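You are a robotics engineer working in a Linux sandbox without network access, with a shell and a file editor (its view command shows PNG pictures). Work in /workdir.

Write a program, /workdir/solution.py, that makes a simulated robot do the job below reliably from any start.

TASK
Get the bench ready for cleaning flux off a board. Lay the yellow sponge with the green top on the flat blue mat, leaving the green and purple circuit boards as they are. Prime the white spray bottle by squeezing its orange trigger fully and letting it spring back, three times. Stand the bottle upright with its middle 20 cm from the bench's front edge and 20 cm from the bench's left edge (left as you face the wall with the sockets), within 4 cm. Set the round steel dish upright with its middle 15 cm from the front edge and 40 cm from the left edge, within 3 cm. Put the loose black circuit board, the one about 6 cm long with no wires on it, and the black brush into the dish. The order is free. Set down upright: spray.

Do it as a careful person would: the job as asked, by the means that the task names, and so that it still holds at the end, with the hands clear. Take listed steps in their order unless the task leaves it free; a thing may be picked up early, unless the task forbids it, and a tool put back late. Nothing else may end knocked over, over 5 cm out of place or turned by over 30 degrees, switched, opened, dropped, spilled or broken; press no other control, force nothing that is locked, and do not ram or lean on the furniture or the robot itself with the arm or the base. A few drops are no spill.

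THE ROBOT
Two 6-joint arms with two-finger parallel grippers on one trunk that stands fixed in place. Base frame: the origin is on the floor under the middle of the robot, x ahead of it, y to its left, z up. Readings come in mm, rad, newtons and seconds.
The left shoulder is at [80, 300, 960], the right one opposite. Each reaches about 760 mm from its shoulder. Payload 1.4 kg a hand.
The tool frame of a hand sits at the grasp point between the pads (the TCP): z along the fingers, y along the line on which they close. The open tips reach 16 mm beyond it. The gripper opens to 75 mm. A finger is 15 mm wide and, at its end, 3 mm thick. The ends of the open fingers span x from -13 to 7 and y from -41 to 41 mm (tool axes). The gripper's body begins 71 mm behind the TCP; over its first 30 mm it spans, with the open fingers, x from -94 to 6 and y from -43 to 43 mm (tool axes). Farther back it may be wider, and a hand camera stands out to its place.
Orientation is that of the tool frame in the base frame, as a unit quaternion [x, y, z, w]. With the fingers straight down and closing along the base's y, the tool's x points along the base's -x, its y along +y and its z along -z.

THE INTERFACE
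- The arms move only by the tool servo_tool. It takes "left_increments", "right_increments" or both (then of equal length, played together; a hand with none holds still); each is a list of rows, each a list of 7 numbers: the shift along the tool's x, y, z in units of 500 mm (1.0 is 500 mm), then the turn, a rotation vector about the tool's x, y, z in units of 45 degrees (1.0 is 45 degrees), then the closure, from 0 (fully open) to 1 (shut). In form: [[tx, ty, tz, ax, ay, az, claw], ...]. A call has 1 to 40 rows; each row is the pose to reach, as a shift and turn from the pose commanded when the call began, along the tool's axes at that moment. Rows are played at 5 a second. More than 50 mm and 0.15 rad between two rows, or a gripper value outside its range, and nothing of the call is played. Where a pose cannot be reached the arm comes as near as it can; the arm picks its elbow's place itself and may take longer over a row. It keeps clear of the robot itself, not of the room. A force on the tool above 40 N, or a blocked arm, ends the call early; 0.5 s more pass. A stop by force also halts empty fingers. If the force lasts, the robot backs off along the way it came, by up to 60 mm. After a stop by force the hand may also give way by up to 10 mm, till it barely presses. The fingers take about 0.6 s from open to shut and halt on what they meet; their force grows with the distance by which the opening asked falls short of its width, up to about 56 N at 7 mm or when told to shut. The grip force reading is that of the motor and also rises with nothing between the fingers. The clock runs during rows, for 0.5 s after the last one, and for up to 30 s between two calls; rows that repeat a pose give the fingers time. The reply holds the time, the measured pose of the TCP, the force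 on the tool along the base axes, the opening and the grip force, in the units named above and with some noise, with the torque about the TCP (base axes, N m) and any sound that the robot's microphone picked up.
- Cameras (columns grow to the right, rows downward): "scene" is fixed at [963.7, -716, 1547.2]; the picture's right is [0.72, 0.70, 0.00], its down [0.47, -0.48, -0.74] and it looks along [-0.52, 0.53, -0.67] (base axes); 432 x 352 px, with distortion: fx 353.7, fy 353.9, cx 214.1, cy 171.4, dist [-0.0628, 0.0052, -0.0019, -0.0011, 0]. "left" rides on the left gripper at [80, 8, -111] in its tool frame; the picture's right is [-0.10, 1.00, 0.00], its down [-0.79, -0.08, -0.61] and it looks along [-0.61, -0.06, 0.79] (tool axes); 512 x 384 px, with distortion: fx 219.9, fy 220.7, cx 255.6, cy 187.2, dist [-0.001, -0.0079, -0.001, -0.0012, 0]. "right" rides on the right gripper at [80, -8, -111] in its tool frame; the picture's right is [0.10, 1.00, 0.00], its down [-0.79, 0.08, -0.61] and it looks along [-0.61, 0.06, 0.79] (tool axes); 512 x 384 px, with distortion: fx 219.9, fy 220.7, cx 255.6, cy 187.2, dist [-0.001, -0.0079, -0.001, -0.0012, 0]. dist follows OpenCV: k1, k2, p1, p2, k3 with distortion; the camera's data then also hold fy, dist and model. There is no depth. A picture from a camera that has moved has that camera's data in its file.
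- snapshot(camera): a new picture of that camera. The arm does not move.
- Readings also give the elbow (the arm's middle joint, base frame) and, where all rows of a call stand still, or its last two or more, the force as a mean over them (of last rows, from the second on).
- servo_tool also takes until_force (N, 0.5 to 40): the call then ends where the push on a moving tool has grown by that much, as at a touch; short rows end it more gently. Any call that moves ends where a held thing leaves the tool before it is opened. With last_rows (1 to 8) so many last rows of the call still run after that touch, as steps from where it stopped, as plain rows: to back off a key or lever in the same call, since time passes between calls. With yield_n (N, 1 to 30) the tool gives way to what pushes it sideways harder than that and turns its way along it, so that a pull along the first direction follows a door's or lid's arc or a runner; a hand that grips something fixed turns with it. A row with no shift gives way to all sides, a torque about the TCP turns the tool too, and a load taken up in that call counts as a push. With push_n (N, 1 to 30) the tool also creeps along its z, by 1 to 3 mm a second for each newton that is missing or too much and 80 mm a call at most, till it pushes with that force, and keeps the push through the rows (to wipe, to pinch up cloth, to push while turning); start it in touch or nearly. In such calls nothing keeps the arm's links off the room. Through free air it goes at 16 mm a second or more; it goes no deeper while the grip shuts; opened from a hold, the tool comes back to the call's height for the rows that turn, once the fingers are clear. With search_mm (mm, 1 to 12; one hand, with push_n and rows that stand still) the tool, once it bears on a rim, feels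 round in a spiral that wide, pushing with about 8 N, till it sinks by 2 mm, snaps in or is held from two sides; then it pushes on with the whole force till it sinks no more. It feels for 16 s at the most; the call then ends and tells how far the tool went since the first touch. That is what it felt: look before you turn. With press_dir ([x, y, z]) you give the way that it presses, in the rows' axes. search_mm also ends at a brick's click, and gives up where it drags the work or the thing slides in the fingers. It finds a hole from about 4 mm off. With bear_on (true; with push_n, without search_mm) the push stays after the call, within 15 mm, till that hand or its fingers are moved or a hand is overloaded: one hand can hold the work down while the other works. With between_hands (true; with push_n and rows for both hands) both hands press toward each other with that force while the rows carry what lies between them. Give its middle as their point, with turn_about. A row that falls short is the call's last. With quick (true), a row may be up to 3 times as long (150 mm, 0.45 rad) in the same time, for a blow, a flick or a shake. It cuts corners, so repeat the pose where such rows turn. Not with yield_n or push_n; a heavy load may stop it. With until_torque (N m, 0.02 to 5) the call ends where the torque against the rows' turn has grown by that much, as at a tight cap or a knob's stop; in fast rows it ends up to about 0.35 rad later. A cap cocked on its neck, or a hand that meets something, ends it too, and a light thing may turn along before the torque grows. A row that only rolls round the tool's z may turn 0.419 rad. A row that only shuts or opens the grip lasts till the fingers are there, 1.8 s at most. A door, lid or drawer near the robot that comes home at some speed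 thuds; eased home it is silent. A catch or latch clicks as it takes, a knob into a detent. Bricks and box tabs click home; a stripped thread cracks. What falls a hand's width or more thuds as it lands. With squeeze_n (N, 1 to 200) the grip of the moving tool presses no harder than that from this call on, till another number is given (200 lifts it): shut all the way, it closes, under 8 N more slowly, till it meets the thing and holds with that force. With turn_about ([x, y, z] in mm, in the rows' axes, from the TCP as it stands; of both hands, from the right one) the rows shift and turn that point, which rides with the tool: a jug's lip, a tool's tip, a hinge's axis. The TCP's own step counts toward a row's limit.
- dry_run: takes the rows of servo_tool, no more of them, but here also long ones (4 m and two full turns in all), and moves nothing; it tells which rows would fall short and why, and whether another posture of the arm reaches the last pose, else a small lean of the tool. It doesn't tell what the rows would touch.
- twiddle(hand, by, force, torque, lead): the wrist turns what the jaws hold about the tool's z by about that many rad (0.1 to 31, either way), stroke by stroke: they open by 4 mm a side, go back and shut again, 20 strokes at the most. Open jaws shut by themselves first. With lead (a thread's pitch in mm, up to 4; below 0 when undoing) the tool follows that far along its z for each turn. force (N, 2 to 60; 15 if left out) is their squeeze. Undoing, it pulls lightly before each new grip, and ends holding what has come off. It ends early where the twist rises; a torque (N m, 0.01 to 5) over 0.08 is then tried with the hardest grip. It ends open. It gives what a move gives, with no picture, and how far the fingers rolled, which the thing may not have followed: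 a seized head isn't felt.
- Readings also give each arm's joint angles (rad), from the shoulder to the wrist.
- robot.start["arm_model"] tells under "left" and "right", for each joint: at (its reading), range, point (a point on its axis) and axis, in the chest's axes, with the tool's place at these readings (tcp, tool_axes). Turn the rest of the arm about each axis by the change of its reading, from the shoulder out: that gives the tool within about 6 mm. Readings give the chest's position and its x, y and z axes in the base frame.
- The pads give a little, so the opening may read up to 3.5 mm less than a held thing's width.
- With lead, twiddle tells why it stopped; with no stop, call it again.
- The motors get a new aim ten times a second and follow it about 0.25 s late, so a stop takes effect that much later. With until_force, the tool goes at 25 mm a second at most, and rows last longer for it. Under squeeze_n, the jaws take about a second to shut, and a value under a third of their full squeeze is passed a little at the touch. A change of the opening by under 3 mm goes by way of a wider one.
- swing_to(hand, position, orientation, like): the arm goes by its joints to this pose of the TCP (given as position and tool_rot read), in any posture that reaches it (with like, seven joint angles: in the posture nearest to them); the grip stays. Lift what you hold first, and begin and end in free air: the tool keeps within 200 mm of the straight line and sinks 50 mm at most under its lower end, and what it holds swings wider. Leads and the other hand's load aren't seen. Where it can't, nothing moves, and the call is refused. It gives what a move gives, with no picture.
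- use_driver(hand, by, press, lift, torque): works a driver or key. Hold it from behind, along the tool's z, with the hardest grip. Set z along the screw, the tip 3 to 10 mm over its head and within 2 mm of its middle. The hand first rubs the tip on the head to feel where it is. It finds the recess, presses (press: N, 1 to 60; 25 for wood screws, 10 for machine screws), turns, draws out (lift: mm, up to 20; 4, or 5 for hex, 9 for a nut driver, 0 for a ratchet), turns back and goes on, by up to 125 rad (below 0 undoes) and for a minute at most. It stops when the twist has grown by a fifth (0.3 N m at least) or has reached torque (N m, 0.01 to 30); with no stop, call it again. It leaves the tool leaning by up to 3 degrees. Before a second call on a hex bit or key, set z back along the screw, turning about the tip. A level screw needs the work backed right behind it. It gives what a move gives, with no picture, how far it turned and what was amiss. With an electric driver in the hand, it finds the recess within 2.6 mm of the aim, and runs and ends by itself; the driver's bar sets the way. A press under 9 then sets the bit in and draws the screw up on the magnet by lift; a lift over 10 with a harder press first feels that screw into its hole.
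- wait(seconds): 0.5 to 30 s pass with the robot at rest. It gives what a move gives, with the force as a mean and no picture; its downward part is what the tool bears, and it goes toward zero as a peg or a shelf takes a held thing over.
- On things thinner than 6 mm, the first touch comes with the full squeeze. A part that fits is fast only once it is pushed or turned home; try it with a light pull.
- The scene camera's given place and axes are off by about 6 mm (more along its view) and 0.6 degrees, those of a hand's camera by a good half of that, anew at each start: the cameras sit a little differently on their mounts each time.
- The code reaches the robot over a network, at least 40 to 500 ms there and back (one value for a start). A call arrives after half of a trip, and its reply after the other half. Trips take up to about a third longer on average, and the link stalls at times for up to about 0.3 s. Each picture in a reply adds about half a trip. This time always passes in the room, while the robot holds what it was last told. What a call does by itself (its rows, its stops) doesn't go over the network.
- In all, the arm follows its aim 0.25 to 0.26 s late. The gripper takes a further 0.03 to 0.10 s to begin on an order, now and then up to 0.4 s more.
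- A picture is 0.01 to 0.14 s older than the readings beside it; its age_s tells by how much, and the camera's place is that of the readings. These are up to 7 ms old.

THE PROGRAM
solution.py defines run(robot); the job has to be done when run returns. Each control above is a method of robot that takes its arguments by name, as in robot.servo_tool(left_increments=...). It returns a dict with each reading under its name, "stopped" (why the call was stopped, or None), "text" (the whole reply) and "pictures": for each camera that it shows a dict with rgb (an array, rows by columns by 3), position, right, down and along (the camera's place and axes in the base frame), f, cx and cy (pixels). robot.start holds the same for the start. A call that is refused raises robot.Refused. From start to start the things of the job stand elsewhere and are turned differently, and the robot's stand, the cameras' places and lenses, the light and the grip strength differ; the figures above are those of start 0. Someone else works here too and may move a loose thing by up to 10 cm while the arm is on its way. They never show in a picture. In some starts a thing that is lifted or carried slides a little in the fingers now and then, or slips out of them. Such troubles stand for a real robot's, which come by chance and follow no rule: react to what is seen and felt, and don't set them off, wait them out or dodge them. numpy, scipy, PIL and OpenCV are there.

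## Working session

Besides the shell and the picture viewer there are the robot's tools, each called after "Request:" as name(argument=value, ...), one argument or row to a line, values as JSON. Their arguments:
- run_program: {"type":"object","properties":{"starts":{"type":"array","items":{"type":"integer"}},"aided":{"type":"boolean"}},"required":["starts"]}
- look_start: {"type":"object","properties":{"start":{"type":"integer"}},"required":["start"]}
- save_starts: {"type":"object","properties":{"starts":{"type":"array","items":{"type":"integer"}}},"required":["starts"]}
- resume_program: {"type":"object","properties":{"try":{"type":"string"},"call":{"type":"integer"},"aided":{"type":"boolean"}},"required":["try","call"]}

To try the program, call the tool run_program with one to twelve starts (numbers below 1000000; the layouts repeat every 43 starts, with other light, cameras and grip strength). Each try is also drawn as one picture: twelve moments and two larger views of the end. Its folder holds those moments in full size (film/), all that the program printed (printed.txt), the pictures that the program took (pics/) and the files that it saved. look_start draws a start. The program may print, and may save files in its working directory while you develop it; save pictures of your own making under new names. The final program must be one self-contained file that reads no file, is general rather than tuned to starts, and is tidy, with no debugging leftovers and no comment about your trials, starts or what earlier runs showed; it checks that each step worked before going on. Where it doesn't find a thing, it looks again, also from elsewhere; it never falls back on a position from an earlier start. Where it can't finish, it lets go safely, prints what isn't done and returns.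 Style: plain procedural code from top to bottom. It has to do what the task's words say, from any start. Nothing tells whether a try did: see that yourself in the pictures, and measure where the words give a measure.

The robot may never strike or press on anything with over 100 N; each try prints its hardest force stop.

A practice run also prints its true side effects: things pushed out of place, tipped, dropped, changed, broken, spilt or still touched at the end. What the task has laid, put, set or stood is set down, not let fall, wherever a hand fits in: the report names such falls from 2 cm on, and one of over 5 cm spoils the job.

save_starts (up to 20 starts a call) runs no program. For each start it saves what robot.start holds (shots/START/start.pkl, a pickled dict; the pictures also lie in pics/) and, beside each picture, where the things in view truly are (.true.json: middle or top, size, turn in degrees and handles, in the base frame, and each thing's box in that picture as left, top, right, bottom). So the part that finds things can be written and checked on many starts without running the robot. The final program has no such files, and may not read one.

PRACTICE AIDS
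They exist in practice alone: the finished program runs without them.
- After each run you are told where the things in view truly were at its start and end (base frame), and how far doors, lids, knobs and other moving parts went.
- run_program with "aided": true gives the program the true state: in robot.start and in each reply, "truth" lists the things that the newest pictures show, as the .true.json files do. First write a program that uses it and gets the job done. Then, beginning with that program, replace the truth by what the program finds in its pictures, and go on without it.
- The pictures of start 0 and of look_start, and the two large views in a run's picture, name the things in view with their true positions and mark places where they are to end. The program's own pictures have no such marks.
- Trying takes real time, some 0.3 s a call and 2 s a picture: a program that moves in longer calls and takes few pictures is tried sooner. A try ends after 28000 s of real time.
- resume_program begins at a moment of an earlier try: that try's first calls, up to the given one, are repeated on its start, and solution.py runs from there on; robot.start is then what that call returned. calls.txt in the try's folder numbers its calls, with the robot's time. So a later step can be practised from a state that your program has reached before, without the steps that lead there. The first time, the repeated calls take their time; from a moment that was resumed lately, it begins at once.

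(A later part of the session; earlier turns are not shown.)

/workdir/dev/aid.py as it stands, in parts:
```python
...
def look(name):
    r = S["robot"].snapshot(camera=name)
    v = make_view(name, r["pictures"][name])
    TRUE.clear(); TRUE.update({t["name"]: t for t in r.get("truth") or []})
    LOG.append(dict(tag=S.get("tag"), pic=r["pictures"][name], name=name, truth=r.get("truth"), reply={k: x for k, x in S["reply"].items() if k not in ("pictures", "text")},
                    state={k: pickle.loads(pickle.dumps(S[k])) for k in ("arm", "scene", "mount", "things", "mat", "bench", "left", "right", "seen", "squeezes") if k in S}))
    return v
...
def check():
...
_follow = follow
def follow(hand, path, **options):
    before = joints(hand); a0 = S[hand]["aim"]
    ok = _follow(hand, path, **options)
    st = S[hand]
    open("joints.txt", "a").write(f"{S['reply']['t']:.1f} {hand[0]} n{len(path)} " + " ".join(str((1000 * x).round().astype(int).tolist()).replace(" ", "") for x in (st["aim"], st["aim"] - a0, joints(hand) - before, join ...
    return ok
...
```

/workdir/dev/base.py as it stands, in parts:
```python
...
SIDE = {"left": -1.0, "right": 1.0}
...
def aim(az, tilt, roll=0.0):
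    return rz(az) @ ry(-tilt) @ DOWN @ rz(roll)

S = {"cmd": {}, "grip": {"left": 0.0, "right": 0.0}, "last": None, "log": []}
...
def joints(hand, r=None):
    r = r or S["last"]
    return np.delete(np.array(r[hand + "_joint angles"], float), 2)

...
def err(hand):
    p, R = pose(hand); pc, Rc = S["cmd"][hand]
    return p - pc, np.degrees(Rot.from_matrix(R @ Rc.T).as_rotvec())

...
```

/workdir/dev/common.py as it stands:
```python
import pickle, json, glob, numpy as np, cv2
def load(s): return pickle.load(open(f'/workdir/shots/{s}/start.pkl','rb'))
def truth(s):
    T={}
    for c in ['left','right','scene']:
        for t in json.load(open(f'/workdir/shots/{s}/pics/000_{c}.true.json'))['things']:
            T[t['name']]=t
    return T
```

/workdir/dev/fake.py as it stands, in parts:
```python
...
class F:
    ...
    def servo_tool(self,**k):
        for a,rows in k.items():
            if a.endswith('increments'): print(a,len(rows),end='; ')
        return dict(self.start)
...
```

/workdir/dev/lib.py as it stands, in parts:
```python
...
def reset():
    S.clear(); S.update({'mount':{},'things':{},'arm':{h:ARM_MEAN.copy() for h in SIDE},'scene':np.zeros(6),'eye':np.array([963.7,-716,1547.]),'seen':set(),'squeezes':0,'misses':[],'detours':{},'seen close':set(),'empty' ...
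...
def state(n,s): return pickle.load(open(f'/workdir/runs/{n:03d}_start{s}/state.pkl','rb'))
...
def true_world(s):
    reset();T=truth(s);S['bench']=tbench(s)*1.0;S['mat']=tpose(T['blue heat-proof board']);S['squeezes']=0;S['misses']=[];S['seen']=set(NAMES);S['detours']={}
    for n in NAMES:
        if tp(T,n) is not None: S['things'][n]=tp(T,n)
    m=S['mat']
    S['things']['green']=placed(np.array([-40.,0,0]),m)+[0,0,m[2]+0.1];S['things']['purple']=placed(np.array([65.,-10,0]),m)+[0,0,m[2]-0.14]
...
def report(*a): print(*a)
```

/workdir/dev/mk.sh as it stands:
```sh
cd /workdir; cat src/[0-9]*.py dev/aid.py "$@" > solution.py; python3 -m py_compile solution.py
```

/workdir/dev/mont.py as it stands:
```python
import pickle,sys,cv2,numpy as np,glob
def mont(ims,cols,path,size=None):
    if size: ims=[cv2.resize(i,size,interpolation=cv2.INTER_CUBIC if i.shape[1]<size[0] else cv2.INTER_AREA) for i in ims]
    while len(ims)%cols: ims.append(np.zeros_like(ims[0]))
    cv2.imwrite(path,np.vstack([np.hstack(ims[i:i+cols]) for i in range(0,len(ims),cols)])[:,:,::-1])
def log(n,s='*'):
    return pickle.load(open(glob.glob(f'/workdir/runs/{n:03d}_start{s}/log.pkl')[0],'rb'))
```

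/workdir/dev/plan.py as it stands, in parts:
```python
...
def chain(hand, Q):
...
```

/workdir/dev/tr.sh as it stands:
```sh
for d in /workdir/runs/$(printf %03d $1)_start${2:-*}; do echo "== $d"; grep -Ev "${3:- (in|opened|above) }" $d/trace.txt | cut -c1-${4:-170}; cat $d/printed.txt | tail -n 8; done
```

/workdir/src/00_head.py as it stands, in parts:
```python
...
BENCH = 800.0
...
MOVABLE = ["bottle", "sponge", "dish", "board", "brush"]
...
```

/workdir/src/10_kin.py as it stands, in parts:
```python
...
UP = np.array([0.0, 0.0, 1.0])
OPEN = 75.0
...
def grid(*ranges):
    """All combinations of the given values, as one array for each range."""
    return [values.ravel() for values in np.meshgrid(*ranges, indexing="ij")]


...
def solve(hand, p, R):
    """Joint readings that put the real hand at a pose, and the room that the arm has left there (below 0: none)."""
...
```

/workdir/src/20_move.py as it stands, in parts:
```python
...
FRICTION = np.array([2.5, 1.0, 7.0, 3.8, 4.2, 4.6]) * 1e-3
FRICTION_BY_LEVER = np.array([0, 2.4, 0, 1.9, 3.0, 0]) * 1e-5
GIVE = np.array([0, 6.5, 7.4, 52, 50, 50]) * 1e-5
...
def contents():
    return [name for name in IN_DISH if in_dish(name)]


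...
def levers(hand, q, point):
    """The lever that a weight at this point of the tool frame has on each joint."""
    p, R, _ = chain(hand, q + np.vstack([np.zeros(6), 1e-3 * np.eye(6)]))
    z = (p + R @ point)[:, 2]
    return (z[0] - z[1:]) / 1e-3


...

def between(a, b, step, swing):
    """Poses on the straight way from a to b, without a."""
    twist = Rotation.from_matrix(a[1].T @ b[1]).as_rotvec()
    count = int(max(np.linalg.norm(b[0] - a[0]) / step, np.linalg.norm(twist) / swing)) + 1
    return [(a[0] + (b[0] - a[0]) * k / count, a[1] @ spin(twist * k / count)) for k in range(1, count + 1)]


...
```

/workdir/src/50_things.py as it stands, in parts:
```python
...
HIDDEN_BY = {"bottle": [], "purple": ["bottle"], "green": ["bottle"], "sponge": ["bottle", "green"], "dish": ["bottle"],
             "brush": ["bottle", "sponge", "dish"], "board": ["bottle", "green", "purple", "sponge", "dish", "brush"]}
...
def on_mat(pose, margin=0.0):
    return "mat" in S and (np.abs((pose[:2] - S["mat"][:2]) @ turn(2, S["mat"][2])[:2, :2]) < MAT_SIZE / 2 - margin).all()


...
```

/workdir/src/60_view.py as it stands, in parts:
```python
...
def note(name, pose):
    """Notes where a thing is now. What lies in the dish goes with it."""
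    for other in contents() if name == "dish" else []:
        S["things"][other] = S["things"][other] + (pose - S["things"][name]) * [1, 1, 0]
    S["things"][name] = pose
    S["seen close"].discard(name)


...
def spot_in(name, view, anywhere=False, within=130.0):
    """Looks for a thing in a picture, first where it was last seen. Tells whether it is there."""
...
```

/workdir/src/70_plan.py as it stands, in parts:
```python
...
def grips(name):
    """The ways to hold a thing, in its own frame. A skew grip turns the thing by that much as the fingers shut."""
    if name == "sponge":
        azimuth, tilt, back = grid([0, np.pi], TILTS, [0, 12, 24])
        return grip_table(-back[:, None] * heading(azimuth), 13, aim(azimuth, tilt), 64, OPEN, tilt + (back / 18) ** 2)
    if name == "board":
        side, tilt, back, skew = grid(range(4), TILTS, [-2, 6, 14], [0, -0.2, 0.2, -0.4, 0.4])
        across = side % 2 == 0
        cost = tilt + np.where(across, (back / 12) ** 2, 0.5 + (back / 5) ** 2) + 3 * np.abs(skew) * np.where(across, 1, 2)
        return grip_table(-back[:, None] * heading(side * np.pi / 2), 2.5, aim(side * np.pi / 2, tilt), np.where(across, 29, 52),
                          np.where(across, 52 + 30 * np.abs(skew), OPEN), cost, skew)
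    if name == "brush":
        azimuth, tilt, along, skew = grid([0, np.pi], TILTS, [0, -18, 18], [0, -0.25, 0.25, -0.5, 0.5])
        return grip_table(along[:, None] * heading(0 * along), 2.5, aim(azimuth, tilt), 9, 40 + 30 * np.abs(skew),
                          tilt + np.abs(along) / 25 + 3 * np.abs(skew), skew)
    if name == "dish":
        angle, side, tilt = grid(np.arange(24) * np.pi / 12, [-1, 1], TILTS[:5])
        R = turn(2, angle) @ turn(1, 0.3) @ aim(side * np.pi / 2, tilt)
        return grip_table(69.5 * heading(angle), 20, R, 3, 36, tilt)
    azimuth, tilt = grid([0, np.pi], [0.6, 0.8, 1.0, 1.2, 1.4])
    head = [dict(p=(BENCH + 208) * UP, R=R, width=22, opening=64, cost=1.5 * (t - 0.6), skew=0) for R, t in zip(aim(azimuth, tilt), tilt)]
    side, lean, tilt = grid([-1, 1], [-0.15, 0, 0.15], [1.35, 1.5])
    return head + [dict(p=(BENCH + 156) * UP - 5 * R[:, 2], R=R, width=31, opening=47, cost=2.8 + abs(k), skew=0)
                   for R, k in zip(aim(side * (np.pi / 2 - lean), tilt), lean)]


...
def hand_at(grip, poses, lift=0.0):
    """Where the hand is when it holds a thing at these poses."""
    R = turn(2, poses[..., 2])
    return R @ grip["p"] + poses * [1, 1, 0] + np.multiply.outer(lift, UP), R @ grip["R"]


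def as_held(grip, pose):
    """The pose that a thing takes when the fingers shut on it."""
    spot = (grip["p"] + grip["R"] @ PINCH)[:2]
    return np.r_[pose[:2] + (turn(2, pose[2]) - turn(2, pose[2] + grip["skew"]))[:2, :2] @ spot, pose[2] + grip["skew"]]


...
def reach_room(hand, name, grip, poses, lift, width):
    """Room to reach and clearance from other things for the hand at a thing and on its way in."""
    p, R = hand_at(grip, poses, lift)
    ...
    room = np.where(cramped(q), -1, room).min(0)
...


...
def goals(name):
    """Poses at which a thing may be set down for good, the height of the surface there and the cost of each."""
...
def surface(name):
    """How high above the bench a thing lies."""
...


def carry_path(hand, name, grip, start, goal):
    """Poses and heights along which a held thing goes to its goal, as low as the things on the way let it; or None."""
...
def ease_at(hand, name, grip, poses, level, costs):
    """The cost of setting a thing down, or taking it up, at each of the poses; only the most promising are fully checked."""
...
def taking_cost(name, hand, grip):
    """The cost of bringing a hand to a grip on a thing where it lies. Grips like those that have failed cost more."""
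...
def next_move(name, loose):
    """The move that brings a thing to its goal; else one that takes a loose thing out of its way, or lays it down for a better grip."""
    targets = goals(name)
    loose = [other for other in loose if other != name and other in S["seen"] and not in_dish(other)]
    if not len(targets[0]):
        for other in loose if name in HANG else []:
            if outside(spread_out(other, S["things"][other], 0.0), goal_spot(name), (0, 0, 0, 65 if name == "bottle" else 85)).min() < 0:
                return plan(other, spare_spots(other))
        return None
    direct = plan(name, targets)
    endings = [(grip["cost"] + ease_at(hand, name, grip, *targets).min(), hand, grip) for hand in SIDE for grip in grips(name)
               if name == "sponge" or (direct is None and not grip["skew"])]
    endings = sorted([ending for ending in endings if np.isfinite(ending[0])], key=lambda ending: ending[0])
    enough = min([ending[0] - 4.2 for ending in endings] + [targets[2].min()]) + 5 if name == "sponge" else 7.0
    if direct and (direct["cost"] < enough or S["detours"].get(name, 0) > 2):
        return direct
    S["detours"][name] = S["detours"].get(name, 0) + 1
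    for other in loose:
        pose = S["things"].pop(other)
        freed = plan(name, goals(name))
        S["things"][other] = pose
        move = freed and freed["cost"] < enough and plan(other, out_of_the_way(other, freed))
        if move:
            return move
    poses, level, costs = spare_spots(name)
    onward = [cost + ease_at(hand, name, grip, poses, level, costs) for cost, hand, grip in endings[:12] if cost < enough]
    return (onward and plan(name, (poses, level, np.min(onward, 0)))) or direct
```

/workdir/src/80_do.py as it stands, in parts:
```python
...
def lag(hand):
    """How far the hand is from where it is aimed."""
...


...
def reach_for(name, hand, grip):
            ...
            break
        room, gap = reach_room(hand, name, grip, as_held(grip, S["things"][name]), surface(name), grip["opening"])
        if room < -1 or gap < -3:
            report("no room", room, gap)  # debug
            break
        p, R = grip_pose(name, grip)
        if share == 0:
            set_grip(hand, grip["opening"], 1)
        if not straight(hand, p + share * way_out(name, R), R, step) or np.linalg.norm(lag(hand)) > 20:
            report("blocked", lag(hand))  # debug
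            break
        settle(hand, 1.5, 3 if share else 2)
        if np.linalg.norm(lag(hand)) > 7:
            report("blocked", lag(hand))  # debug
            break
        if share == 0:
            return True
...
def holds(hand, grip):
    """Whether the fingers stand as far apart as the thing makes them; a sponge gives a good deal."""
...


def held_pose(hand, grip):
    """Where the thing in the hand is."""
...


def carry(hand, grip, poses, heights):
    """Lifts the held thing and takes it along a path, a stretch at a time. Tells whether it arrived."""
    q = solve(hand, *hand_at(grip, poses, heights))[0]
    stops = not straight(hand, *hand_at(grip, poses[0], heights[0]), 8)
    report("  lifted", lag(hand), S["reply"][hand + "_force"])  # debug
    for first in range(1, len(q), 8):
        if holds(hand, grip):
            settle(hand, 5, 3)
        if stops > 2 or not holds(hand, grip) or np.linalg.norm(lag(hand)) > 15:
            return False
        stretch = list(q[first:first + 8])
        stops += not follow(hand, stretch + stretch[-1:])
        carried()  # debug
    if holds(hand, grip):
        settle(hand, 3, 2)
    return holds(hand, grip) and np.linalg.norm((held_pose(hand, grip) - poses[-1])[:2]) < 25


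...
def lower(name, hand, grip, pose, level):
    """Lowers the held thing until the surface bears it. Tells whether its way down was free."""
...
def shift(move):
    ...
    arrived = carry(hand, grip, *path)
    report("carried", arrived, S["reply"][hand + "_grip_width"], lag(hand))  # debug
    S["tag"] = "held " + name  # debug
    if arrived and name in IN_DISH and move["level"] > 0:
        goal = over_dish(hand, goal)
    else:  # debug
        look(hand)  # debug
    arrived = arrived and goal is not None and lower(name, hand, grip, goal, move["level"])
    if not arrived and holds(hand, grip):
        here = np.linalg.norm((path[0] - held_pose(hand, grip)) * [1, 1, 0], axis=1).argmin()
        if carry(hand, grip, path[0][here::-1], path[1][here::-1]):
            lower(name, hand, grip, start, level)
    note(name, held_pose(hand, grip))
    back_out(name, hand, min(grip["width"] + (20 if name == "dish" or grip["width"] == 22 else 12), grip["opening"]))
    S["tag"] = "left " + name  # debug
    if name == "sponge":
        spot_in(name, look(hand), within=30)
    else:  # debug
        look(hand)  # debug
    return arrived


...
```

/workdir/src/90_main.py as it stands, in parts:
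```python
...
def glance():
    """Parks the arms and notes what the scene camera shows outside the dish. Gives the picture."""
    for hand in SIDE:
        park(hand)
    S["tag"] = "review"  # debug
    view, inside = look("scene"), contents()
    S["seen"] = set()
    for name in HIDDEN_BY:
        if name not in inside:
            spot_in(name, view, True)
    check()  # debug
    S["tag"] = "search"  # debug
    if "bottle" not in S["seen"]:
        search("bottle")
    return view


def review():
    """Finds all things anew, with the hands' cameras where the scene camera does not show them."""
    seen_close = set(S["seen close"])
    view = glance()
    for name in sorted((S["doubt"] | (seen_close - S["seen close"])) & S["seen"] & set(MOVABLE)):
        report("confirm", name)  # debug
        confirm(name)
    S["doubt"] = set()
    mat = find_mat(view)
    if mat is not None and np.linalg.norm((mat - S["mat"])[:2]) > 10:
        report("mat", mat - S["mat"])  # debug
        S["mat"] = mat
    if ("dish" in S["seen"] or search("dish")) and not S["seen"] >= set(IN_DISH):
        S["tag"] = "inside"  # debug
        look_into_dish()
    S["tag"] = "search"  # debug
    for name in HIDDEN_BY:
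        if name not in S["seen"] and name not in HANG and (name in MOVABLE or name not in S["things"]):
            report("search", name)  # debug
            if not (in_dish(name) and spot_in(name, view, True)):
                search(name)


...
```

```bash
cd /workdir/dev; cat > j4.py <<'EOF'
from lib import *
import re
reset()
run=int(sys.argv[1])
for d in sorted(glob.glob(f'/workdir/runs/{run:03d}_start*')):
    tr=[l.split() for l in open(d+'/trace.txt')];spans=[];cur=None
    for a in tr:
        if a[1]=='move': cur=a[2]
        if a[1]=='borne' and cur=='bottle': t0=float(a[0]);spans.append([t0-0.6,t0+60])
        if a[1] in('down','stopped:') and spans and spans[-1][1]>float(a[0]): spans[-1][1]=float(a[0])+0.6
    out=[]
    for l in open(d+'/joints.txt'):
        a=l.split();t=float(a[0])
        if not any(t0<=t<=t1 for t0,t1 in spans): continue
        h={'l':'left','r':'right'}[a[1]];aim_,da,dj,err,lead,trim=[np.array(eval(x))/1000 for x in a[3:9]]
        stop=not lead.any() and not err.any()
        if stop and np.abs(da).max()>0.02: out.append('STOP');continue
        fr=FRICTION+FRICTION_BY_LEVER*np.abs(levers(h,aim_,np.zeros(3)))
        if stop: lead=np.array([0,-1,-1,-1,0,0])
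        c=aim_+lead*fr+trim-GIVE*levers(h,aim_,np.zeros(3));p0,R0,_=chain(h,c);p,R,_=chain(h,aim_+err)
        out.append(('STOP' if stop else '')+f"{np.linalg.norm(p-p0):.0f}/{Rotation.from_matrix(R.T@R0).magnitude():.3f}")
    print(d[-7:],' '.join(out))
EOF
python3 j4.py 14; cd ..; for s in 14 22 18 5; do sh dev/tr.sh 14 $s ' (opened|check|calibration|above|settled|in|seg|fit|half|open) ' 130 | head -48; done
```

```text
start14 STOP85/0.217 54/0.158 STOP 29/0.104 23/0.079 30/0.103 28/0.095 24/0.082 22/0.076 28/0.087 28/0.087 32/0.103 29/0.096
start18 49/0.141 58/0.166 74/0.194 50/0.152 69/0.188 69/0.187 62/0.176 46/0.146 60/0.162
start22 51/0.166 71/0.201 60/0.176 60/0.176 50/0.165 51/0.166 49/0.160
start25 STOP82/0.212 STOP
_start5 54/0.166 70/0.193 66/0.200 66/0.200 50/0.169 64/0.196 69/0.198 69/0.197 48/0.163
_start7 50/0.151 STOP 48/0.146 62/0.164 76/0.194 STOP
== /workdir/runs/014_start14
90 move sponge left [350.3 134.9   1.7] [650.3 196.1   3.3] 4.96 0.55 64 58.00
107 hover sponge [ 5.3 -1.4  0. ]
112 hover sponge [-0.5 -1.  -0. ]
117 grip True 58.00 2.30 [-0.2 -0.6 -0.6]
119   lifted [ 0.1 -0.1 -1.4] [-0.8  0.3 -2.1]
133 carried True 57.90 [2.1 1.  2.9]
141 down [1.5 1.6 1.9] [ 7.7 -1.4  4.1]
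153 search sponge
169 move bottle right [433.4 300.6   1.5] [414.2 289.9   0.5] 2.29 1.40 22 33.00
225 grip True 23.80 54.40 [0.8 0.  1. ]
228   borne [0. 0. 0.] [0.8 1.2 0.4]
230   lifted [ 2.8 -0.7  3.8] [-7.4 -8.6 -7.5]
238 carried True 23.80 [1.1 2.5 6.8]
245 down [ 1.8  3.5 12.6] [ 3.9  7.4 -4.2]
264 search sponge
282 move bottle left [415.5 293.9   0.5] [521.7 209.3   5.2] 1.05 0.60 22 33.00
327 grip True 23.70 54.90 [-0.1 -0.2  1.5]
329   borne [1.  0.  2.6] [ 0.3 -0.1 -5.2]
331   lifted [ 1.5 -0.5  1.7] [-2.5  1.5 -7.4]
341 carried True 23.70 [ 2.  -0.3  2.1]
346 down [ 1.1 -0.2  2.9] [7.6 0.4 0.3]
358 search sponge
372 prime left 1.50
417 trigger 51.30 31.00 [20.] [-0.7  1.6 -2. ]
423 trigger 51.00 31.20 [20.] [0.4 1.6 0.7]
429 trigger 52.10 31.80 [20.] [1.3 0.5 1.1]
445 search sponge
462 move dish left [ 401.7 -132.9    0. ] [474.3   4.9   0. ] 0.00 0.30 3 30.00
490 hover dish [6.7 0.9 0. ]
496 hover dish [ 0.4 -0.1  0. ]
502 grip True 5.20 54.90 [ 1.4 -2.7  0. ]
504   borne [ 3.  -4.1  3.1] [ 0.2 -0.8  0.8]
506   lifted [ 2.8 -4.3  1.4] [-0.7  0.4 -4.7]
510 carried True 4.00 [-1.2  1.5  0.8]
516 down [ 14.1 -12.8  17.5] [-0.9  0.7  0.1]
529 confirm sponge
542 move board right [ 575.3 -150.6    2.1] [442.5  36.5   0.9] 1.31 0.40 52 58.00
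560 hover board [-4.  -2.3  0. ]
568 hover board [ 0.4  1.2 -0. ]
578 grip True 51.40 26.60 [ 1.6 -0.5 -1.6]
580   lifted [ 0.6  0.4 -4.3] [ 6.   2.1 -1.7]
590 carried True 51.40 [ 1.1  1.5 -1.6]
590 dish [0.7 0.9 0. ]
598 down [-1.8  0.3  0.1] [-3.4 -2.1 -0.7]
629 search sponge
642 move brush right [ 501.5 -404.9    1.5] [466.1  16.6   0.9] 0.50 0.40 9 58.00
659 hover brush [ 2.6  1.4 -0. ]
== /workdir/runs/014_start22
87 move sponge right [555.4  -2.3   0.6] [705.9 -41.8   0.2] 7.44 0.87 64 29.00
105 hover sponge [-0.6 -2.4  0.1]
109 hover sponge [ 2.  -1.3 -0.1]
117 grip True 58.20 2.40 [ 0.4  2.4 -0.1]
119   lifted [-2.6 -0.3 -3.3] [-1.6 -0.2 -1.7]
124 carried True 58.30 [-0.7  0.9  0.2]
130 down [3.  0.4 3. ] [ 8.1  3.9 -0.4]
142 move sponge right [707.7 -37.7   0.2] [464.9 287.6   1. ] 11.54 0.87 64 29.00
155 hover sponge [-0.8 -1.  -0. ]
162 hover sponge [-2.  -2.4 -0. ]
170 grip True 55.10 2.50 [ 2.1 -1.5  6.9]
172   lifted [ 0.7 -0.6 -0.5] [-0.8  0.2 -2.6]
186 carried True 55.10 [ 0.1 -1.  -1.9]
194 down [3.6 1.7 7.6] [2.8 4.4 0.4]
210 move sponge left [468.1 292.3   1.1] [464.9 287.6   1. ] 6.63 0.00 64 20.00
228 hover sponge [-1.9 -1.7  0. ]
232 hover sponge [-0.5  1.6 -0. ]
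241 grip True 57.10 3.60 [-0.3  1.3 -1.2]
243   lifted [-0.9  1.2 -1.9] [ 0.7 -0.6 -2. ]
244 carried True 57.10 [ 0.5  1.  -1.7]
248 down [-0.1  0.7  0.9] [0.4 0.  2.3]
258 move sponge left [465.7 289.3   1.1] [672.7 101.9   0.4] 6.65 0.87 64 29.00
269 hover sponge [0.3 1.8 0. ]
274 hover sponge [ 0.5  2.7 -0. ]
282 grip True 57.80 2.40 [ 2.9 -0.5  2.1]
283   lifted [ 0.3  0.2 -2.8] [-1.6  0.7 -2.5]
298 carried True 57.80 [-1.8  0.7 -4.9]
303 down [2.  0.2 3.2] [-1.8  0.7  2.6]
318 move bottle left [584.7 241.2   4.5] [577.3 163.4   4.5] 3.11 1.35 31 33.00
350 grip True 32.30 54.90 [-0.2 -1.  -1.7]
352   borne [ 0.6 -1.1  0.6] [-0.4 -0.2 -4.5]
354   lifted [ 0.3 -0.7 -0.7] [ 0.6  0.5 -8.1]
356 carried True 32.40 [-2.3 -1.6  0.4]
361 down [1.2 0.7 1.6] [-0.1 -0.9 -1.6]
374 prime left 1.50
417 trigger 51.00 30.60 [20.] [ 0.6  1.3 -1.9]
423 trigger 51.00 30.90 [20.] [ 1.6  1.7 -1.2]
429 trigger 51.20 30.80 [20.] [ 1.6  0.8 -1.3]
446 move dish right [ 515.9 -233.2    0.1] [527.6 -41.8   0. ] 0.02 0.30 3 30.00
462 hover dish [2.8 0.1 0. ]
466 hover dish [-0.4  0.4  0. ]
474 grip True 2.50 55.00 [ 5.2 -1.2  2.2]
475   borne [ 6.2 -1.3  2.6] [0.8 0.9 0.2]
477   lifted [ 3.8 -0.9  1.6] [-0.2  0.7 -5.7]
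482 carried True 2.50 [0.  0.1 1.6]
487 down [0.6 0.5 4.9] [2.2 4.4 1.6]
503 move board right [ 708.  -128.6    2.4] [518.    2.3   3.3] 3.69 0.87 52 58.00
== /workdir/runs/014_start18
96 move sponge left [536.1 -12.8   1.7] [670.3  78.2   3. ] 6.36 0.80 64 20.00
118 hover sponge [ 0.2 -2.5 -0. ]
125 hover sponge [-0.7 -3.8 -0. ]
135 grip True 58.00 2.30 [-0.4 -0.4  1. ]
137   lifted [-1.7  0.2 -3.4] [-0.8 -0.4 -2.1]
147 carried True 58.00 [ 0.5 -0.9  0.3]
152 down [ 2.4 -0.3  2.9] [-1.4  0.7  1.8]
167 move bottle right [513.4 225.8   1.4] [586.2 149.    1.3] 1.22 1.40 22 33.00
204 grip True 23.80 51.00 [0.6 1.5 2.4]
206   borne [0.8 2.3 4.6] [ 3.9  2.1 -2.7]
208   lifted [-0.4  0.8 -5.1] [-0.9 -0.8 -5.3]
214 carried True 23.70 [-0.8 -0.5  1.3]
222 down [ 0.3 -0.1  6.2] [ 3.   2.3 -4.8]
237 prime left 1.50
276 trigger 51.10 29.30 [20.] [-0.6 -0.3  0.1]
283 trigger 51.40 28.80 [20.] [-0.2 -0.7  2.8]
290 trigger 52.30 29.70 [20.] [0.8 1.1 5.7]
308 move dish right [ 510.3 -197.5    0. ] [538.2 -46.4   0. ] 0.01 0.30 3 30.00
324 hover dish [4.7 3.4 0. ]
331 hover dish [-0.7 -0.5  0. ]
338 grip True 2.50 51.20 [ 2.8 -1.7  2.5]
340   borne [ 4.1 -1.6  3.9] [-5.1 -1.6 -1.6]
342   lifted [ 1.6 -2.4  1. ] [-0.7  0.9 -5.1]
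346 carried True 2.40 [ 0.2 -0.2  1.8]
353 down [ 0.3 -1.5  8. ] [-9.7 -9.  -0.4]
371 move board right [ 652.2 -214.2    1.8] [554.7 -67.4   0.9] 1.72 0.70 52 58.00
382 hover board [-3. -5.  0.]
390 hover board [ 0.4 -2.1 -0. ]
398 grip True 51.10 26.90 [ 1.4 -0.4  1.1]
400   lifted [ 1.7 -0.1  1.5] [ 7.2  0.5 -1.5]
408 carried True 51.10 [1.4 0.7 2. ]
408 dish [0.8 3.2 0. ]
415 down [1.  1.  4.3] [-4.5 -3.5  3. ]
438 move brush right [ 549.2 -426.1    3.2] [531.6 -48.6   4. ] 0.53 0.40 9 58.00
444 hover brush [-3.  -3.3 -0. ]
450 hover brush [ 3.3 -0.3 -0. ]
463 grip True 9.10 34.60 [1.8 1.1 3.3]
465   lifted [ 1.6  1.1 -0.3] [ 0.6 -1.4 -2.7]
475 carried True 9.10 [-0.8  0.5  2.5]
475 dish [3.2 3.4 0. ]
482 down [-1.4 -1.6  5.6] [4.2 2.  5. ]
511 final 3
All done.
== /workdir/runs/014_start5
90 move sponge left [540.5 128.4   2. ] [703.8 196.2   3.3] 4.92 0.80 64 29.00
111 hover sponge [ 2.9 -4.4 -0. ]
114 hover sponge [-0.7 -0.7 -0. ]
120 grip True 58.20 2.50 [-0.5  0.6 -2.2]
121   lifted [ 0.3  0.4 -1.9] [-0.3  0.4 -2.5]
130 carried True 57.90 [-0.8 -0.7 -1.4]
139 down [ 2.2 -0.4  2.7] [ 4.1 -0.8  1.6]
152 move bottle left [619.1 317.8   1.3] [575.7 200.1   1.3] 2.81 1.35 31 33.00
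177 grip True 32.50 54.30 [ 0.7 -0.8 -0.2]
179   borne [ 2.  -0.8  3.2] [-4.5 -0.7 -4.9]
181   lifted [ 1.5 -0.3 -0.7] [ 0.2 -0.1 -8.2]
183 carried True 32.50 [ 1.6 -2.   0.8]
192 down [1.  0.1 2.7] [-0.6  0.2 -2.2]
204 prime left 1.50
261 trigger 51.00 30.80 [20.] [-0.  -2.  -1.9]
266 trigger 50.70 30.70 [20.] [ 0.1 -1.9 -0.4]
272 trigger 51.10 31.30 [20.] [ 0.8 -1.3  2.2]
300 move dish right [ 432.  -313.8   -0.2] [527.3   4.8   6. ] 0.00 0.30 3 39.00
313 hover dish [-1.1  0.7  0. ]
316 hover dish [-1.9 -0.6  0. ]
322 grip True 4.30 55.00 [ 2.5 -0.6  0.7]
323   borne [4.6 0.1 2.5] [-2.  -1.3 -2.5]
325   lifted [1.1 0.  1.5] [ 0.8  0.3 -5.2]
332 carried True 4.20 [1.3 0.9 0.8]
338 down [1.3 0.3 5.7] [0.9 1.2 0.8]
352 move board right [ 586.2 -115.7    1.5] [501.9  34.3   0.7] 1.44 0.70 29 58.00
365 hover board [-3.4 -1.1 -0.1]
374 hover board [-1.1  1.3 -0. ]
385 grip True 28.40 27.20 [-1.2 -1.1 -3.6]
387   lifted [-0.6 -1.  -2.6] [ 0.9 -0.2 -2.5]
393 carried True 28.40 [-0.1 -0.6 -0.8]
393 dish [ 1.7 -0.3  0. ]
402 down [-0.2  0.8  0.7] [-2.  -1.8  1.5]
428 move brush right [ 572.7 -421.7    1.3] [521.4  10.8   0.7] 2.06 0.55 9 58.00
438 hover brush [ 0.7 -2.2 -0. ]
447 hover brush [-1.6  0.4 -0. ]
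463 grip True 9.20 31.80 [1.3 1.4 3.2]
464   lifted [-0.4  2.9 -4.2] [-0.2  0.5 -2.7]
474 carried True 9.10 [0.3 1.  0.9]
474 dish [ 1.9 -1.6  0. ]
479 down [1.2 1.5 6.7] [2.  1.1 4. ]
510 final 3
All done.
```

```bash
cd /workdir; ls -la runs/*/log.pkl | awk '{print $5,$9}' | tail -n 20; tail -n 22 runs/014_start14/trace.txt | grep -v " seg " | cut -c1-250; cat dev/show.py dev/tags.py dev/mont.py; ls shots | wc -l; ls shots/25
```

```text
19324586 runs/007_start20/log.pkl
13344318 runs/007_start22/log.pkl
19323872 runs/007_start24/log.pkl
19316246 runs/007_start27/log.pkl
19316327 runs/007_start4/log.pkl
19321290 runs/007_start7/log.pkl
28808430 runs/008_start10/log.pkl
36656474 runs/010_start10/log.pkl
31415792 runs/011_start0/log.pkl
39383630 runs/011_start12/log.pkl
38185908 runs/011_start17/log.pkl
36984378 runs/011_start2/log.pkl
40584439 runs/011_start7/log.pkl
2964929 runs/012_start0/log.pkl
37136262 runs/013_start1/log.pkl
33812996 runs/013_start3/log.pkl
36070838 runs/013_start9/log.pkl
33821294 runs/014_start18/log.pkl
33821356 runs/014_start5/log.pkl
34873427 runs/014_start7/log.pkl
629 in dish board 0.9582641
629 search sponge
642 move brush right [ 501.5 -404.9    1.5] [466.1  16.6   0.9] 0.50 0.40 9 58.00
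659 hover brush [ 2.6  1.4 -0. ]
670 hover brush [0.8 2.4 0. ]
686 grip True 9.00 35.60 [0.1 0.4 0.2]
688   lifted [ 0.3  1.  -1.1] [-0.5 -0.9 -2.6]
697 carried True 9.00 [-1.5  1.8 -0. ]
697 dish [0.5 0.3 0. ]
700 above [-2.7  1.2  1.2] [2.1 0.2 3.1]
701 settled [-0.5 -0.9  1.1] [-5.5 -4.2 -1. ]
703 down [3.3 1.8 4.7] [2.7 1.9 2.4]
704 opened [ 0.1  0.1 -0.6] [-1.3  0.3  1.5]
714 check bottle [-3.  7.] z912 t0 | dish [-4.  6.] z821 t0 | board unseen | board [3. 8.] z820 t0 | brush unseen | brush [-1.  6.] z838 t7 | sponge unseen | sponge [-4.  9.] z820 tNone
731 in dish brush 0.97
731 in dish board 0.9365975
731 search sponge
764 final 3
from lib import *
# python3 show.py run start:index[:thing] ...
run=int(sys.argv[1]);ims=[]
for a in sys.argv[2:]:
    a=a.split(':');L=log(run,int(a[0]));e=L[int(a[1])];v=restore(e);T={t['name']:t for t in e['truth'] or []}
    im=cv2.resize(img(v),(512,384)) if v['name']=='scene' and len(a)<3 else img(v)
    if len(a)>2:
        n=a[2];p=S['things'].get(n);c=project(v,np.r_[p[:2],BENCH+(185 if n=='bottle' else 15)]);k=2 if v['name']!='scene' else 4
        im=img(v,k);draw(im,v,n,p,k);w,h=200,150
        x,y=np.clip((c*k).astype(int),[w,h],[im.shape[1]-w,im.shape[0]-h]);im=im[y-h:y+h,x-w:x+w].copy()
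    im=cv2.resize(im,(400,300),interpolation=cv2.INTER_AREA);cv2.putText(im,':'.join(a[:2])+' '+str(e['tag']),(3,14),0,0.45,(255,0,255));ims.append(im)
while len(ims)%3: ims.append(0*ims[0])
cv2.imwrite('a.png',np.vstack([np.hstack(ims[i:i+3]) for i in range(0,len(ims),3)])[...,::-1])
from lib import *
L=log(int(sys.argv[1]),int(sys.argv[2]));lo,hi=map(float,sys.argv[3:5])
print(' '.join(f"{i}@{e['reply']['t']:.0f}:{e['name'][0]}:{e['tag']}," for i,e in enumerate(L) if lo<=e['reply']['t']<=hi))
import pickle,sys,cv2,numpy as np,glob
def mont(ims,cols,path,size=None):
    if size: ims=[cv2.resize(i,size,interpolation=cv2.INTER_CUBIC if i.shape[1]<size[0] else cv2.INTER_AREA) for i in ims]
    while len(ims)%cols: ims.append(np.zeros_like(ims[0]))
    cv2.imwrite(path,np.vstack([np.hstack(ims[i:i+cols]) for i in range(0,len(ims),cols)])[:,:,::-1])
def log(n,s='*'):
    return pickle.load(open(glob.glob(f'/workdir/runs/{n:03d}_start{s}/log.pkl')[0],'rb'))
30
pics
start.pkl
```

```bash
cd /workdir/dev; cat > d1.py <<'EOF'
from lib import *
reset();S.update(state(int(sys.argv[1]),int(sys.argv[2])));name=sys.argv[3]
print(S['things'],S['seen'],S['detours'],S['bench'],S['mat'])
T=goals(name);print(len(T[0]),np.sort(T[2])[:5])
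for hand in SIDE:
    for g in grips(name):
        pose=as_held(g,S['things'][name]);p,R=hand_at(g,pose)
        r=solve(hand,p,R)[1]
        if r<0: continue
        e=ease_at(hand,name,g,*T)
        print(hand,g['width'],round(float(np.arccos(-g['R'][2,2])),2),g['R'][:2,2].round(1),np.array(reach_room(hand,name,g,pose,surface(name),g['opening'])).round(1),taking_cost(name,hand,g),e.min(),(carry_path(hand,name,g,pose,T[0][e.argmin()]) is not None) if np.isfinite(e.min()) else '')
m=next_move(name,MOVABLE);print(m and (m['name'],m['hand'],m['goal'],m['cost']))
EOF
python3 d1.py 14 7 bottle; grep -E "check|search|confirm" ../runs/014_start7/trace.txt | cut -c1-220
```

```text
{'purple': array([667.11,  17.82,   1.39]), 'green': array([677.25, 123.22,   1.71]), 'bottle': array([432.44, 303.66,   4.8 ]), 'board': array([475.47,  40.37,   0.61]), 'brush': array([478.47,   4.37,   0.52]), 'sponge': array([712.97, -33.73,   0.49]), 'dish': array([487.47,  13.37,  -0.  ])} {'board', 'sponge', 'brush', 'purple', 'dish', 'bottle', 'green'} {'sponge': 3, 'bottle': 6} [331.09 403.97   0.  ] [678.08  82.56  -1.57]
168 [0.04 0.21 0.34 0.51 0.82]
left 31 1.35 [-0.1  1. ] [-1. -1.] inf 0.3400843127699022 True
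left 31 1.5 [-0.1  1. ] [-1. -1.] inf 0.3400843127699022 True
left 31 1.35 [0. 1.] [-1. -1.] inf 0.3400843127699022 True
left 31 1.5 [0. 1.] [-1. -1.] inf 0.3400843127699022 True
left 31 1.35 [0.1 1. ] [-1. -1.] inf 0.3400843127699022 True
left 31 1.5 [0.1 1. ] [-1. -1.] inf 0.3400843127699022 True
right 22 1.4 [-1.  0.] [ 4.1 66.1] 2.5635960574124086 1.317608793269051 False
right 31 1.5 [-0.1  1. ] [ 5.2 36.6] 6.5795560390795895 0.3400843127699022 False
None
7 check bottle [-3.  6.] z912 t0 | dish [3. 5.] z821 t0 | board [4. 5.] z806 t0 | brush [3. 5.] z805 t7 | sponge [-1.  8.] z816 tNone
106 check bottle [1. 2.] z912 t0 | dish [1. 2.] z821 t0 | board [1. 1.] z806 t0 | brush [-1.  1.] z805 t7 | sponge [0. 4.] z816 tNone
214 check bottle [2. 1.] z912 t0 | dish [1. 2.] z821 t0 | board [1. 1.] z806 t0 | brush [-1.  1.] z805 t7 | sponge [0. 4.] z816 tNone
323 check bottle [2. 2.] z912 t0 | dish [1. 2.] z821 t0 | board [1. 1.] z806 t0 | brush [-1.  1.] z805 t7 | sponge [0. 4.] z816 tNone
387 check bottle [ 1. -2.] z912 t0 | dish [1. 2.] z821 t0 | board [1. 1.] z806 t0 | brush [-1.  1.] z805 t7 | sponge [0. 4.] z816 tNone
455 check bottle [ 1. -2.] z912 t0 | dish [1. 2.] z821 t0 | board [1. 1.] z806 t0 | brush [-1.  1.] z805 t7 | sponge [6. 0.] z820 tNone
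523 check bottle [ 1. -2.] z912 t0 | dish [-0.  4.] z821 t0 | board [1. 1.] z806 t0 | brush [-1.  1.] z805 t7 | sponge [6. 0.] z820 tNone
594 check bottle [ 1. -2.] z912 t0 | dish [0. 3.] z821 t0 | board unseen | board [-3. -1.] z820 t0 | brush [-1.  1.] z805 t7 | sponge [6. 0.] z820 tNone
692 check bottle [ 1. -2.] z912 t0 | dish [0. 4.] z821 t0 | board unseen | board [-1.  2.] z820 t0 | brush unseen | brush [3. 3.] z838 t7 | sponge [6. 0.] z820 tNone
```

```bash
cd /workdir; cat > dev/ed.py <<'EOF'
def sub(f, a, b, n=1):
    import glob; f=glob.glob(f'/workdir/src/{f}*')[0]
    s=open(f).read(); assert s.count(a)>=1, (f,a); assert n==0 or s.count(a)==n,(f,a,s.count(a)); open(f,'w').write(s.replace(a,b))
def between(f, a, b, new):
    import glob; f=glob.glob(f'/workdir/src/{f}*')[0]
    s=open(f).read(); i=s.index(a); j=s.index(b,i+1) if b else len(s); open(f,'w').write(s[:i]+new+s[j:])
EOF
python3 - <<'EOF'
import sys; sys.path.insert(0,'dev')
from ed import *
between('20','def follow(','def between(','''def friction(hand, q):
    return FRICTION + FRICTION_BY_LEVER * np.abs(levers(hand, q, np.zeros(3)))


def command(hand, eased=False):
    """The joint angles to ask for so that the soft arm comes to its aim; eased, so that it just stays there."""
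    state = S[hand]
    q, lever = state["aim"], levers(hand, state["aim"], state["load at"])
    lead = np.where(eased & (np.abs(lever) > 60), 0.8 * np.sign(lever), state["lead"])
    return q + lead * friction(hand, q) + state["trim"] - state["load"] * GIVE * lever


def follow(hand, path, load=None, pace=49.0, **options):
    """Plays joint angles as rows. The load (in bottles) that the hand bears changes evenly on the way. Tells whether they all ran."""
    state = S[hand]
    loads = np.linspace(state["load"], state["load"] if load is None else load, len(path) + 1)[1:]
    for first in range(0, len(path), 30):
        p0, R0 = state["told"]
        poses = [state["told"]]
        for q, borne in zip(path[first:first + 30], loads[first:]):
            state["trim"] = state["trim"] * (borne / state["load"] if borne < state["load"] else 1.0)
            state.update(lead=np.clip(state["lead"] + 2 * (q - state["aim"]) / friction(hand, q), -1, 1), aim=q, load=borne)
            poses += between(poses[-1], chain(hand, command(hand))[:2], pace, pace / 331)
        if Rotation.from_matrix(poses[-1][1].T @ chain(hand, state["aim"])[1]).magnitude() > 0.15:
            poses += between(poses[-1], chain(hand, command(hand, True))[:2], 49, 0.148)  # far from its command, it counts as blocked
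        rows = [[*(R0.T @ (p - p0) / 500).tolist(), *(Rotation.from_matrix(R0.T @ R).as_rotvec() * 4 / np.pi).tolist(), state["grip"]]
                for p, R in poses[1:41]]
        S["reply"] = S["robot"].servo_tool(**{hand + "_increments": rows}, **options)
        state["told"] = poses[len(rows)]
        if S["reply"]["stopped"]:
            report("stopped:", S["reply"]["stopped"])  # debug
            hanging = state["load"] and "blocked" in S["reply"]["stopped"]
            go_on_from(hand, state["aim"] if hanging else joints(hand))
            state["load"] *= "left the tool" not in S["reply"]["stopped"]
            return False
    return True


def go_on_from(hand, q):
    S[hand].update(aim=q, told=chain(hand, q)[:2], lead=np.zeros(6), trim=np.zeros(6))


def swing(hand, q):
    """Commands a pose close by outright, so that the steps which follow start from a known one."""
    p, R, _ = chain(hand, q)
    try:
        S["reply"] = S["robot"].swing_to(hand=hand, position=p.tolist(), orientation=Rotation.from_matrix(R).as_quat().tolist(),
                                         like=np.insert(q, 2, 0).tolist())
    except S["robot"].Refused:
        q = joints(hand)
    go_on_from(hand, q)


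''')
between('70','    azimuth, tilt = grid([0, np.pi], [0.6, 0.8','    side, lean, tilt','''    azimuth, tilt, skew = grid([0, np.pi], [0.6, 0.8, 1.0, 1.2, 1.4], [0, -0.22, 0.22, -0.45, 0.45])
    head = [dict(p=(BENCH + 208) * UP, R=aim(a, t), width=22, opening=OPEN if k else 64, cost=1.5 * (t - 0.6) + 2.5 * abs(k), skew=k)
            for a, t, k in zip(azimuth, tilt, skew) if abs(k) < 0.3 or a == 0 or t < 0.9]
''')
sub('70','''targets[2].min()]) + 5 if name''','''targets[2].min()]) + 6.5 if name''')
between('80','    if not arrived and holds(hand, grip):','    note(name, held_pose','''    if not arrived and holds(hand, grip):
        here = np.linalg.norm((path[0] - held_pose(hand, grip)) * [1, 1, 0], axis=1).argmin()
        back = carry(hand, grip, path[0][here::-1], path[1][here::-1])
        if holds(hand, grip):
            lower(name, hand, grip, start if back else held_pose(hand, grip), level)
''')
sub('80','''np.linalg.norm(lag(hand)) > 15:''','''np.linalg.norm(lag(hand)) > 20:''')
between('90','    S["seen"] = set()\n','    check()','''    S["seen"] = set()
    if "sponge" in S["things"] and on_mat(S["things"]["sponge"], -30):  # its green top could pass for a board's
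        settled += [name for name in ("green", "purple") if name in S["things"]]
    for name in HIDDEN_BY:
        if name not in settled:
            spot_in(name, view, True)
''')
sub('90','view, inside = look("scene"), contents()','view, settled = look("scene"), contents()')
sub('90','''        S["mat"] = mat
    if ("dish"''','''        S["mat"] = mat
    if ("dish"''')
EOF
python3 - <<'EOF'
s=open('/workdir/dev/aid.py').read()
s=s.replace('pic=r["pictures"][name],','pic=dict(r["pictures"][name], rgb=cv2.imencode(".png", r["pictures"][name]["rgb"])[1]),')
open('/workdir/dev/aid.py','w').write(s)
s=open('/workdir/dev/mont.py').read()
s=s[:s.index('def log(')]+'''def log(n,s='*'):
    L=pickle.load(open(glob.glob(f'/workdir/runs/{n:03d}_start{s}/log.pkl')[0],'rb'))
    for e in L:
        if e['pic']['rgb'].ndim<3: e['pic']['rgb']=cv2.imdecode(e['pic']['rgb'],1)
    return L
'''
open('/workdir/dev/mont.py','w').write(s)
EOF
cd dev; cat > c1.py <<'EOF'
from lib import *
true_world(7);S['things']={}
G=grips('bottle')
for x in range(380,720,50):
    for y in (120,200,280,360):
        out=[]
        for yaw in np.arange(12)*np.pi/6:
            S['things']['bottle']=np.array([x,y,yaw])
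            c=min((taking_cost('bottle',h,g),h[0],g['width'],abs(g['skew'])) for h in SIDE for g in G)
            out.append(f"{c[0]:.1f}{c[1]}{'n' if c[2]>25 else 's' if c[3] else ' '}" if np.isfinite(c[0]) else ' --- ')
        print(x,y,' '.join(out))
EOF
python3 c1.py; python3 d1.py 14 7 bottle | tail -n 1
```

```text
380 120 0.0l  0.3r  0.0r  0.3r  0.0l  0.0l  0.0l  0.3r  0.0r  0.3r  0.0l  0.0l 
380 200 0.0l  0.0l  0.3r  0.6r  0.0l  0.0l  0.0l  0.0l  0.3r  0.6r  0.0l  0.0l 
380 280 0.0l  0.0l  0.6ls 0.9r  0.6ls 0.0l  0.0l  0.0l  0.6ls 0.9r  0.6ls 0.0l 
380 360 0.0l  0.0l  0.0l  1.4ls 1.1ls 0.0l  0.0l  0.0l  0.0l  1.4ls 1.1ls 0.0l 
430 120 0.0l  0.3l  0.3r  0.6r  0.0l  0.0l  0.0l  0.3l  0.3r  0.6r  0.0l  0.0l 
430 200 0.0l  0.0l  0.6r  0.9r  0.0l  0.0l  0.0l  0.0l  0.6r  0.9r  0.0l  0.0l 
430 280 0.0l  0.0l  0.6ls 1.2r  0.3l  0.0l  0.0l  0.0l  0.6ls 1.2r  0.3l  0.0l 
430 360 0.0l  0.0l  0.0l  1.4ls 0.9ls 0.0l  0.0l  0.0l  0.0l  1.4ls 0.9ls 0.0l 
480 120 0.0l  0.3l  0.4r  0.9ls 0.0l  0.0l  0.0l  0.3l  0.4r  0.9ls 0.0l  0.0l 
480 200 0.0l  0.0l  0.9r  1.2r  0.0l  0.0l  0.0l  0.0l  0.9r  1.2r  0.0l  0.0l 
480 280 0.0l  0.0l  0.6ls 1.8rs 0.3l  0.0l  0.0l  0.0l  0.6ls 1.8rs 0.3l  0.0l 
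480 360 0.0l  0.0l  0.3l  1.4ls 0.9ls 0.0l  0.0l  0.0l  0.3l  1.4ls 0.9ls 0.0l 
530 120 0.0l  0.3l  0.6r  1.2ls 0.3l  0.0l  0.0l  0.3l  0.6r  1.2ls 0.3l  0.0l 
530 200 0.0l  0.0l  0.9r  1.4ls 0.3l  0.0l  0.0l  0.0l  0.9r  1.4ls 0.3l  0.0l 
530 280 0.0l  0.0l  0.9ls 2.8ln 0.6l  0.0l  0.0l  0.0l  0.9ls 2.0ls 0.6l  0.0l 
530 360 0.0l  0.0l  0.3l  1.7ls 0.9ls 0.0l  0.0l  0.0l  0.3l  1.9ls 0.9ls 0.0l 
580 120 0.3l  0.6l  0.9r  1.4ls 0.4l  0.3l  0.3l  0.6l  0.9r  1.4ls 0.4l  0.3l 
580 200 0.0l  0.3l  1.2r  2.3rs 0.6l  0.3l  0.0l  0.3l  1.2r  1.7ls 0.6l  0.3l 
580 280 0.0l  0.3l  1.1l  2.8ln 0.6l  0.3l  0.0l  0.3l  1.1l  2.0ls 0.6l  0.3l 
580 360 0.0l  0.3l  0.6l  1.7ls 1.2ls 0.3l  0.0l  0.3l  0.6l  2.8ln 1.2ls 0.3l 
630 120 0.6l  0.9l  1.2r  1.8ls 0.8l  0.6l  0.6l  0.9l  1.2r  1.8ls 0.8l  0.6l 
630 200 0.3l  0.6l  1.7ls 2.8ln 0.9l  0.3l  0.3l  0.6l  1.8ls 2.0ls 0.9l  0.3l 
630 280 0.3l  0.3l  1.2ls 2.8ln 1.2ls 0.3l  0.3l  0.3l  1.2ls 2.7ls 1.2ls 0.3l 
630 360 0.3l  0.3l  0.9l  2.3ls 1.4ls 0.6l  0.3l  0.3l  0.9l  2.8ln 1.4ls 0.6l 
680 120 0.9l  1.2l  2.3ls 2.8ln 1.2l  0.8l  0.9l  1.2l  2.8ln 2.3ls 1.2l  0.8l 
680 200 0.6l  0.9l  1.8ls 2.8ln 1.2l  0.6l  0.6l  0.9l  1.8ls 2.3ls 1.2l  0.6l 
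680 280 0.6l  0.6l  1.4ls 2.8ln 1.2l  0.6l  0.6l  0.6l  1.4ls 2.8ln 1.2l  0.6l 
680 360 0.6l  0.6l  1.2l  2.5ls 1.8ls 0.9l  0.6l  0.6l  1.2l  2.8ln 1.8ls 0.9l 
('bottle', 'left', array([528.95, 208.66,   5.24]), np.float64(3.2967523715673654))
```

```bash
cd /workdir; sh dev/mk.sh
```

```text
(no output)
```

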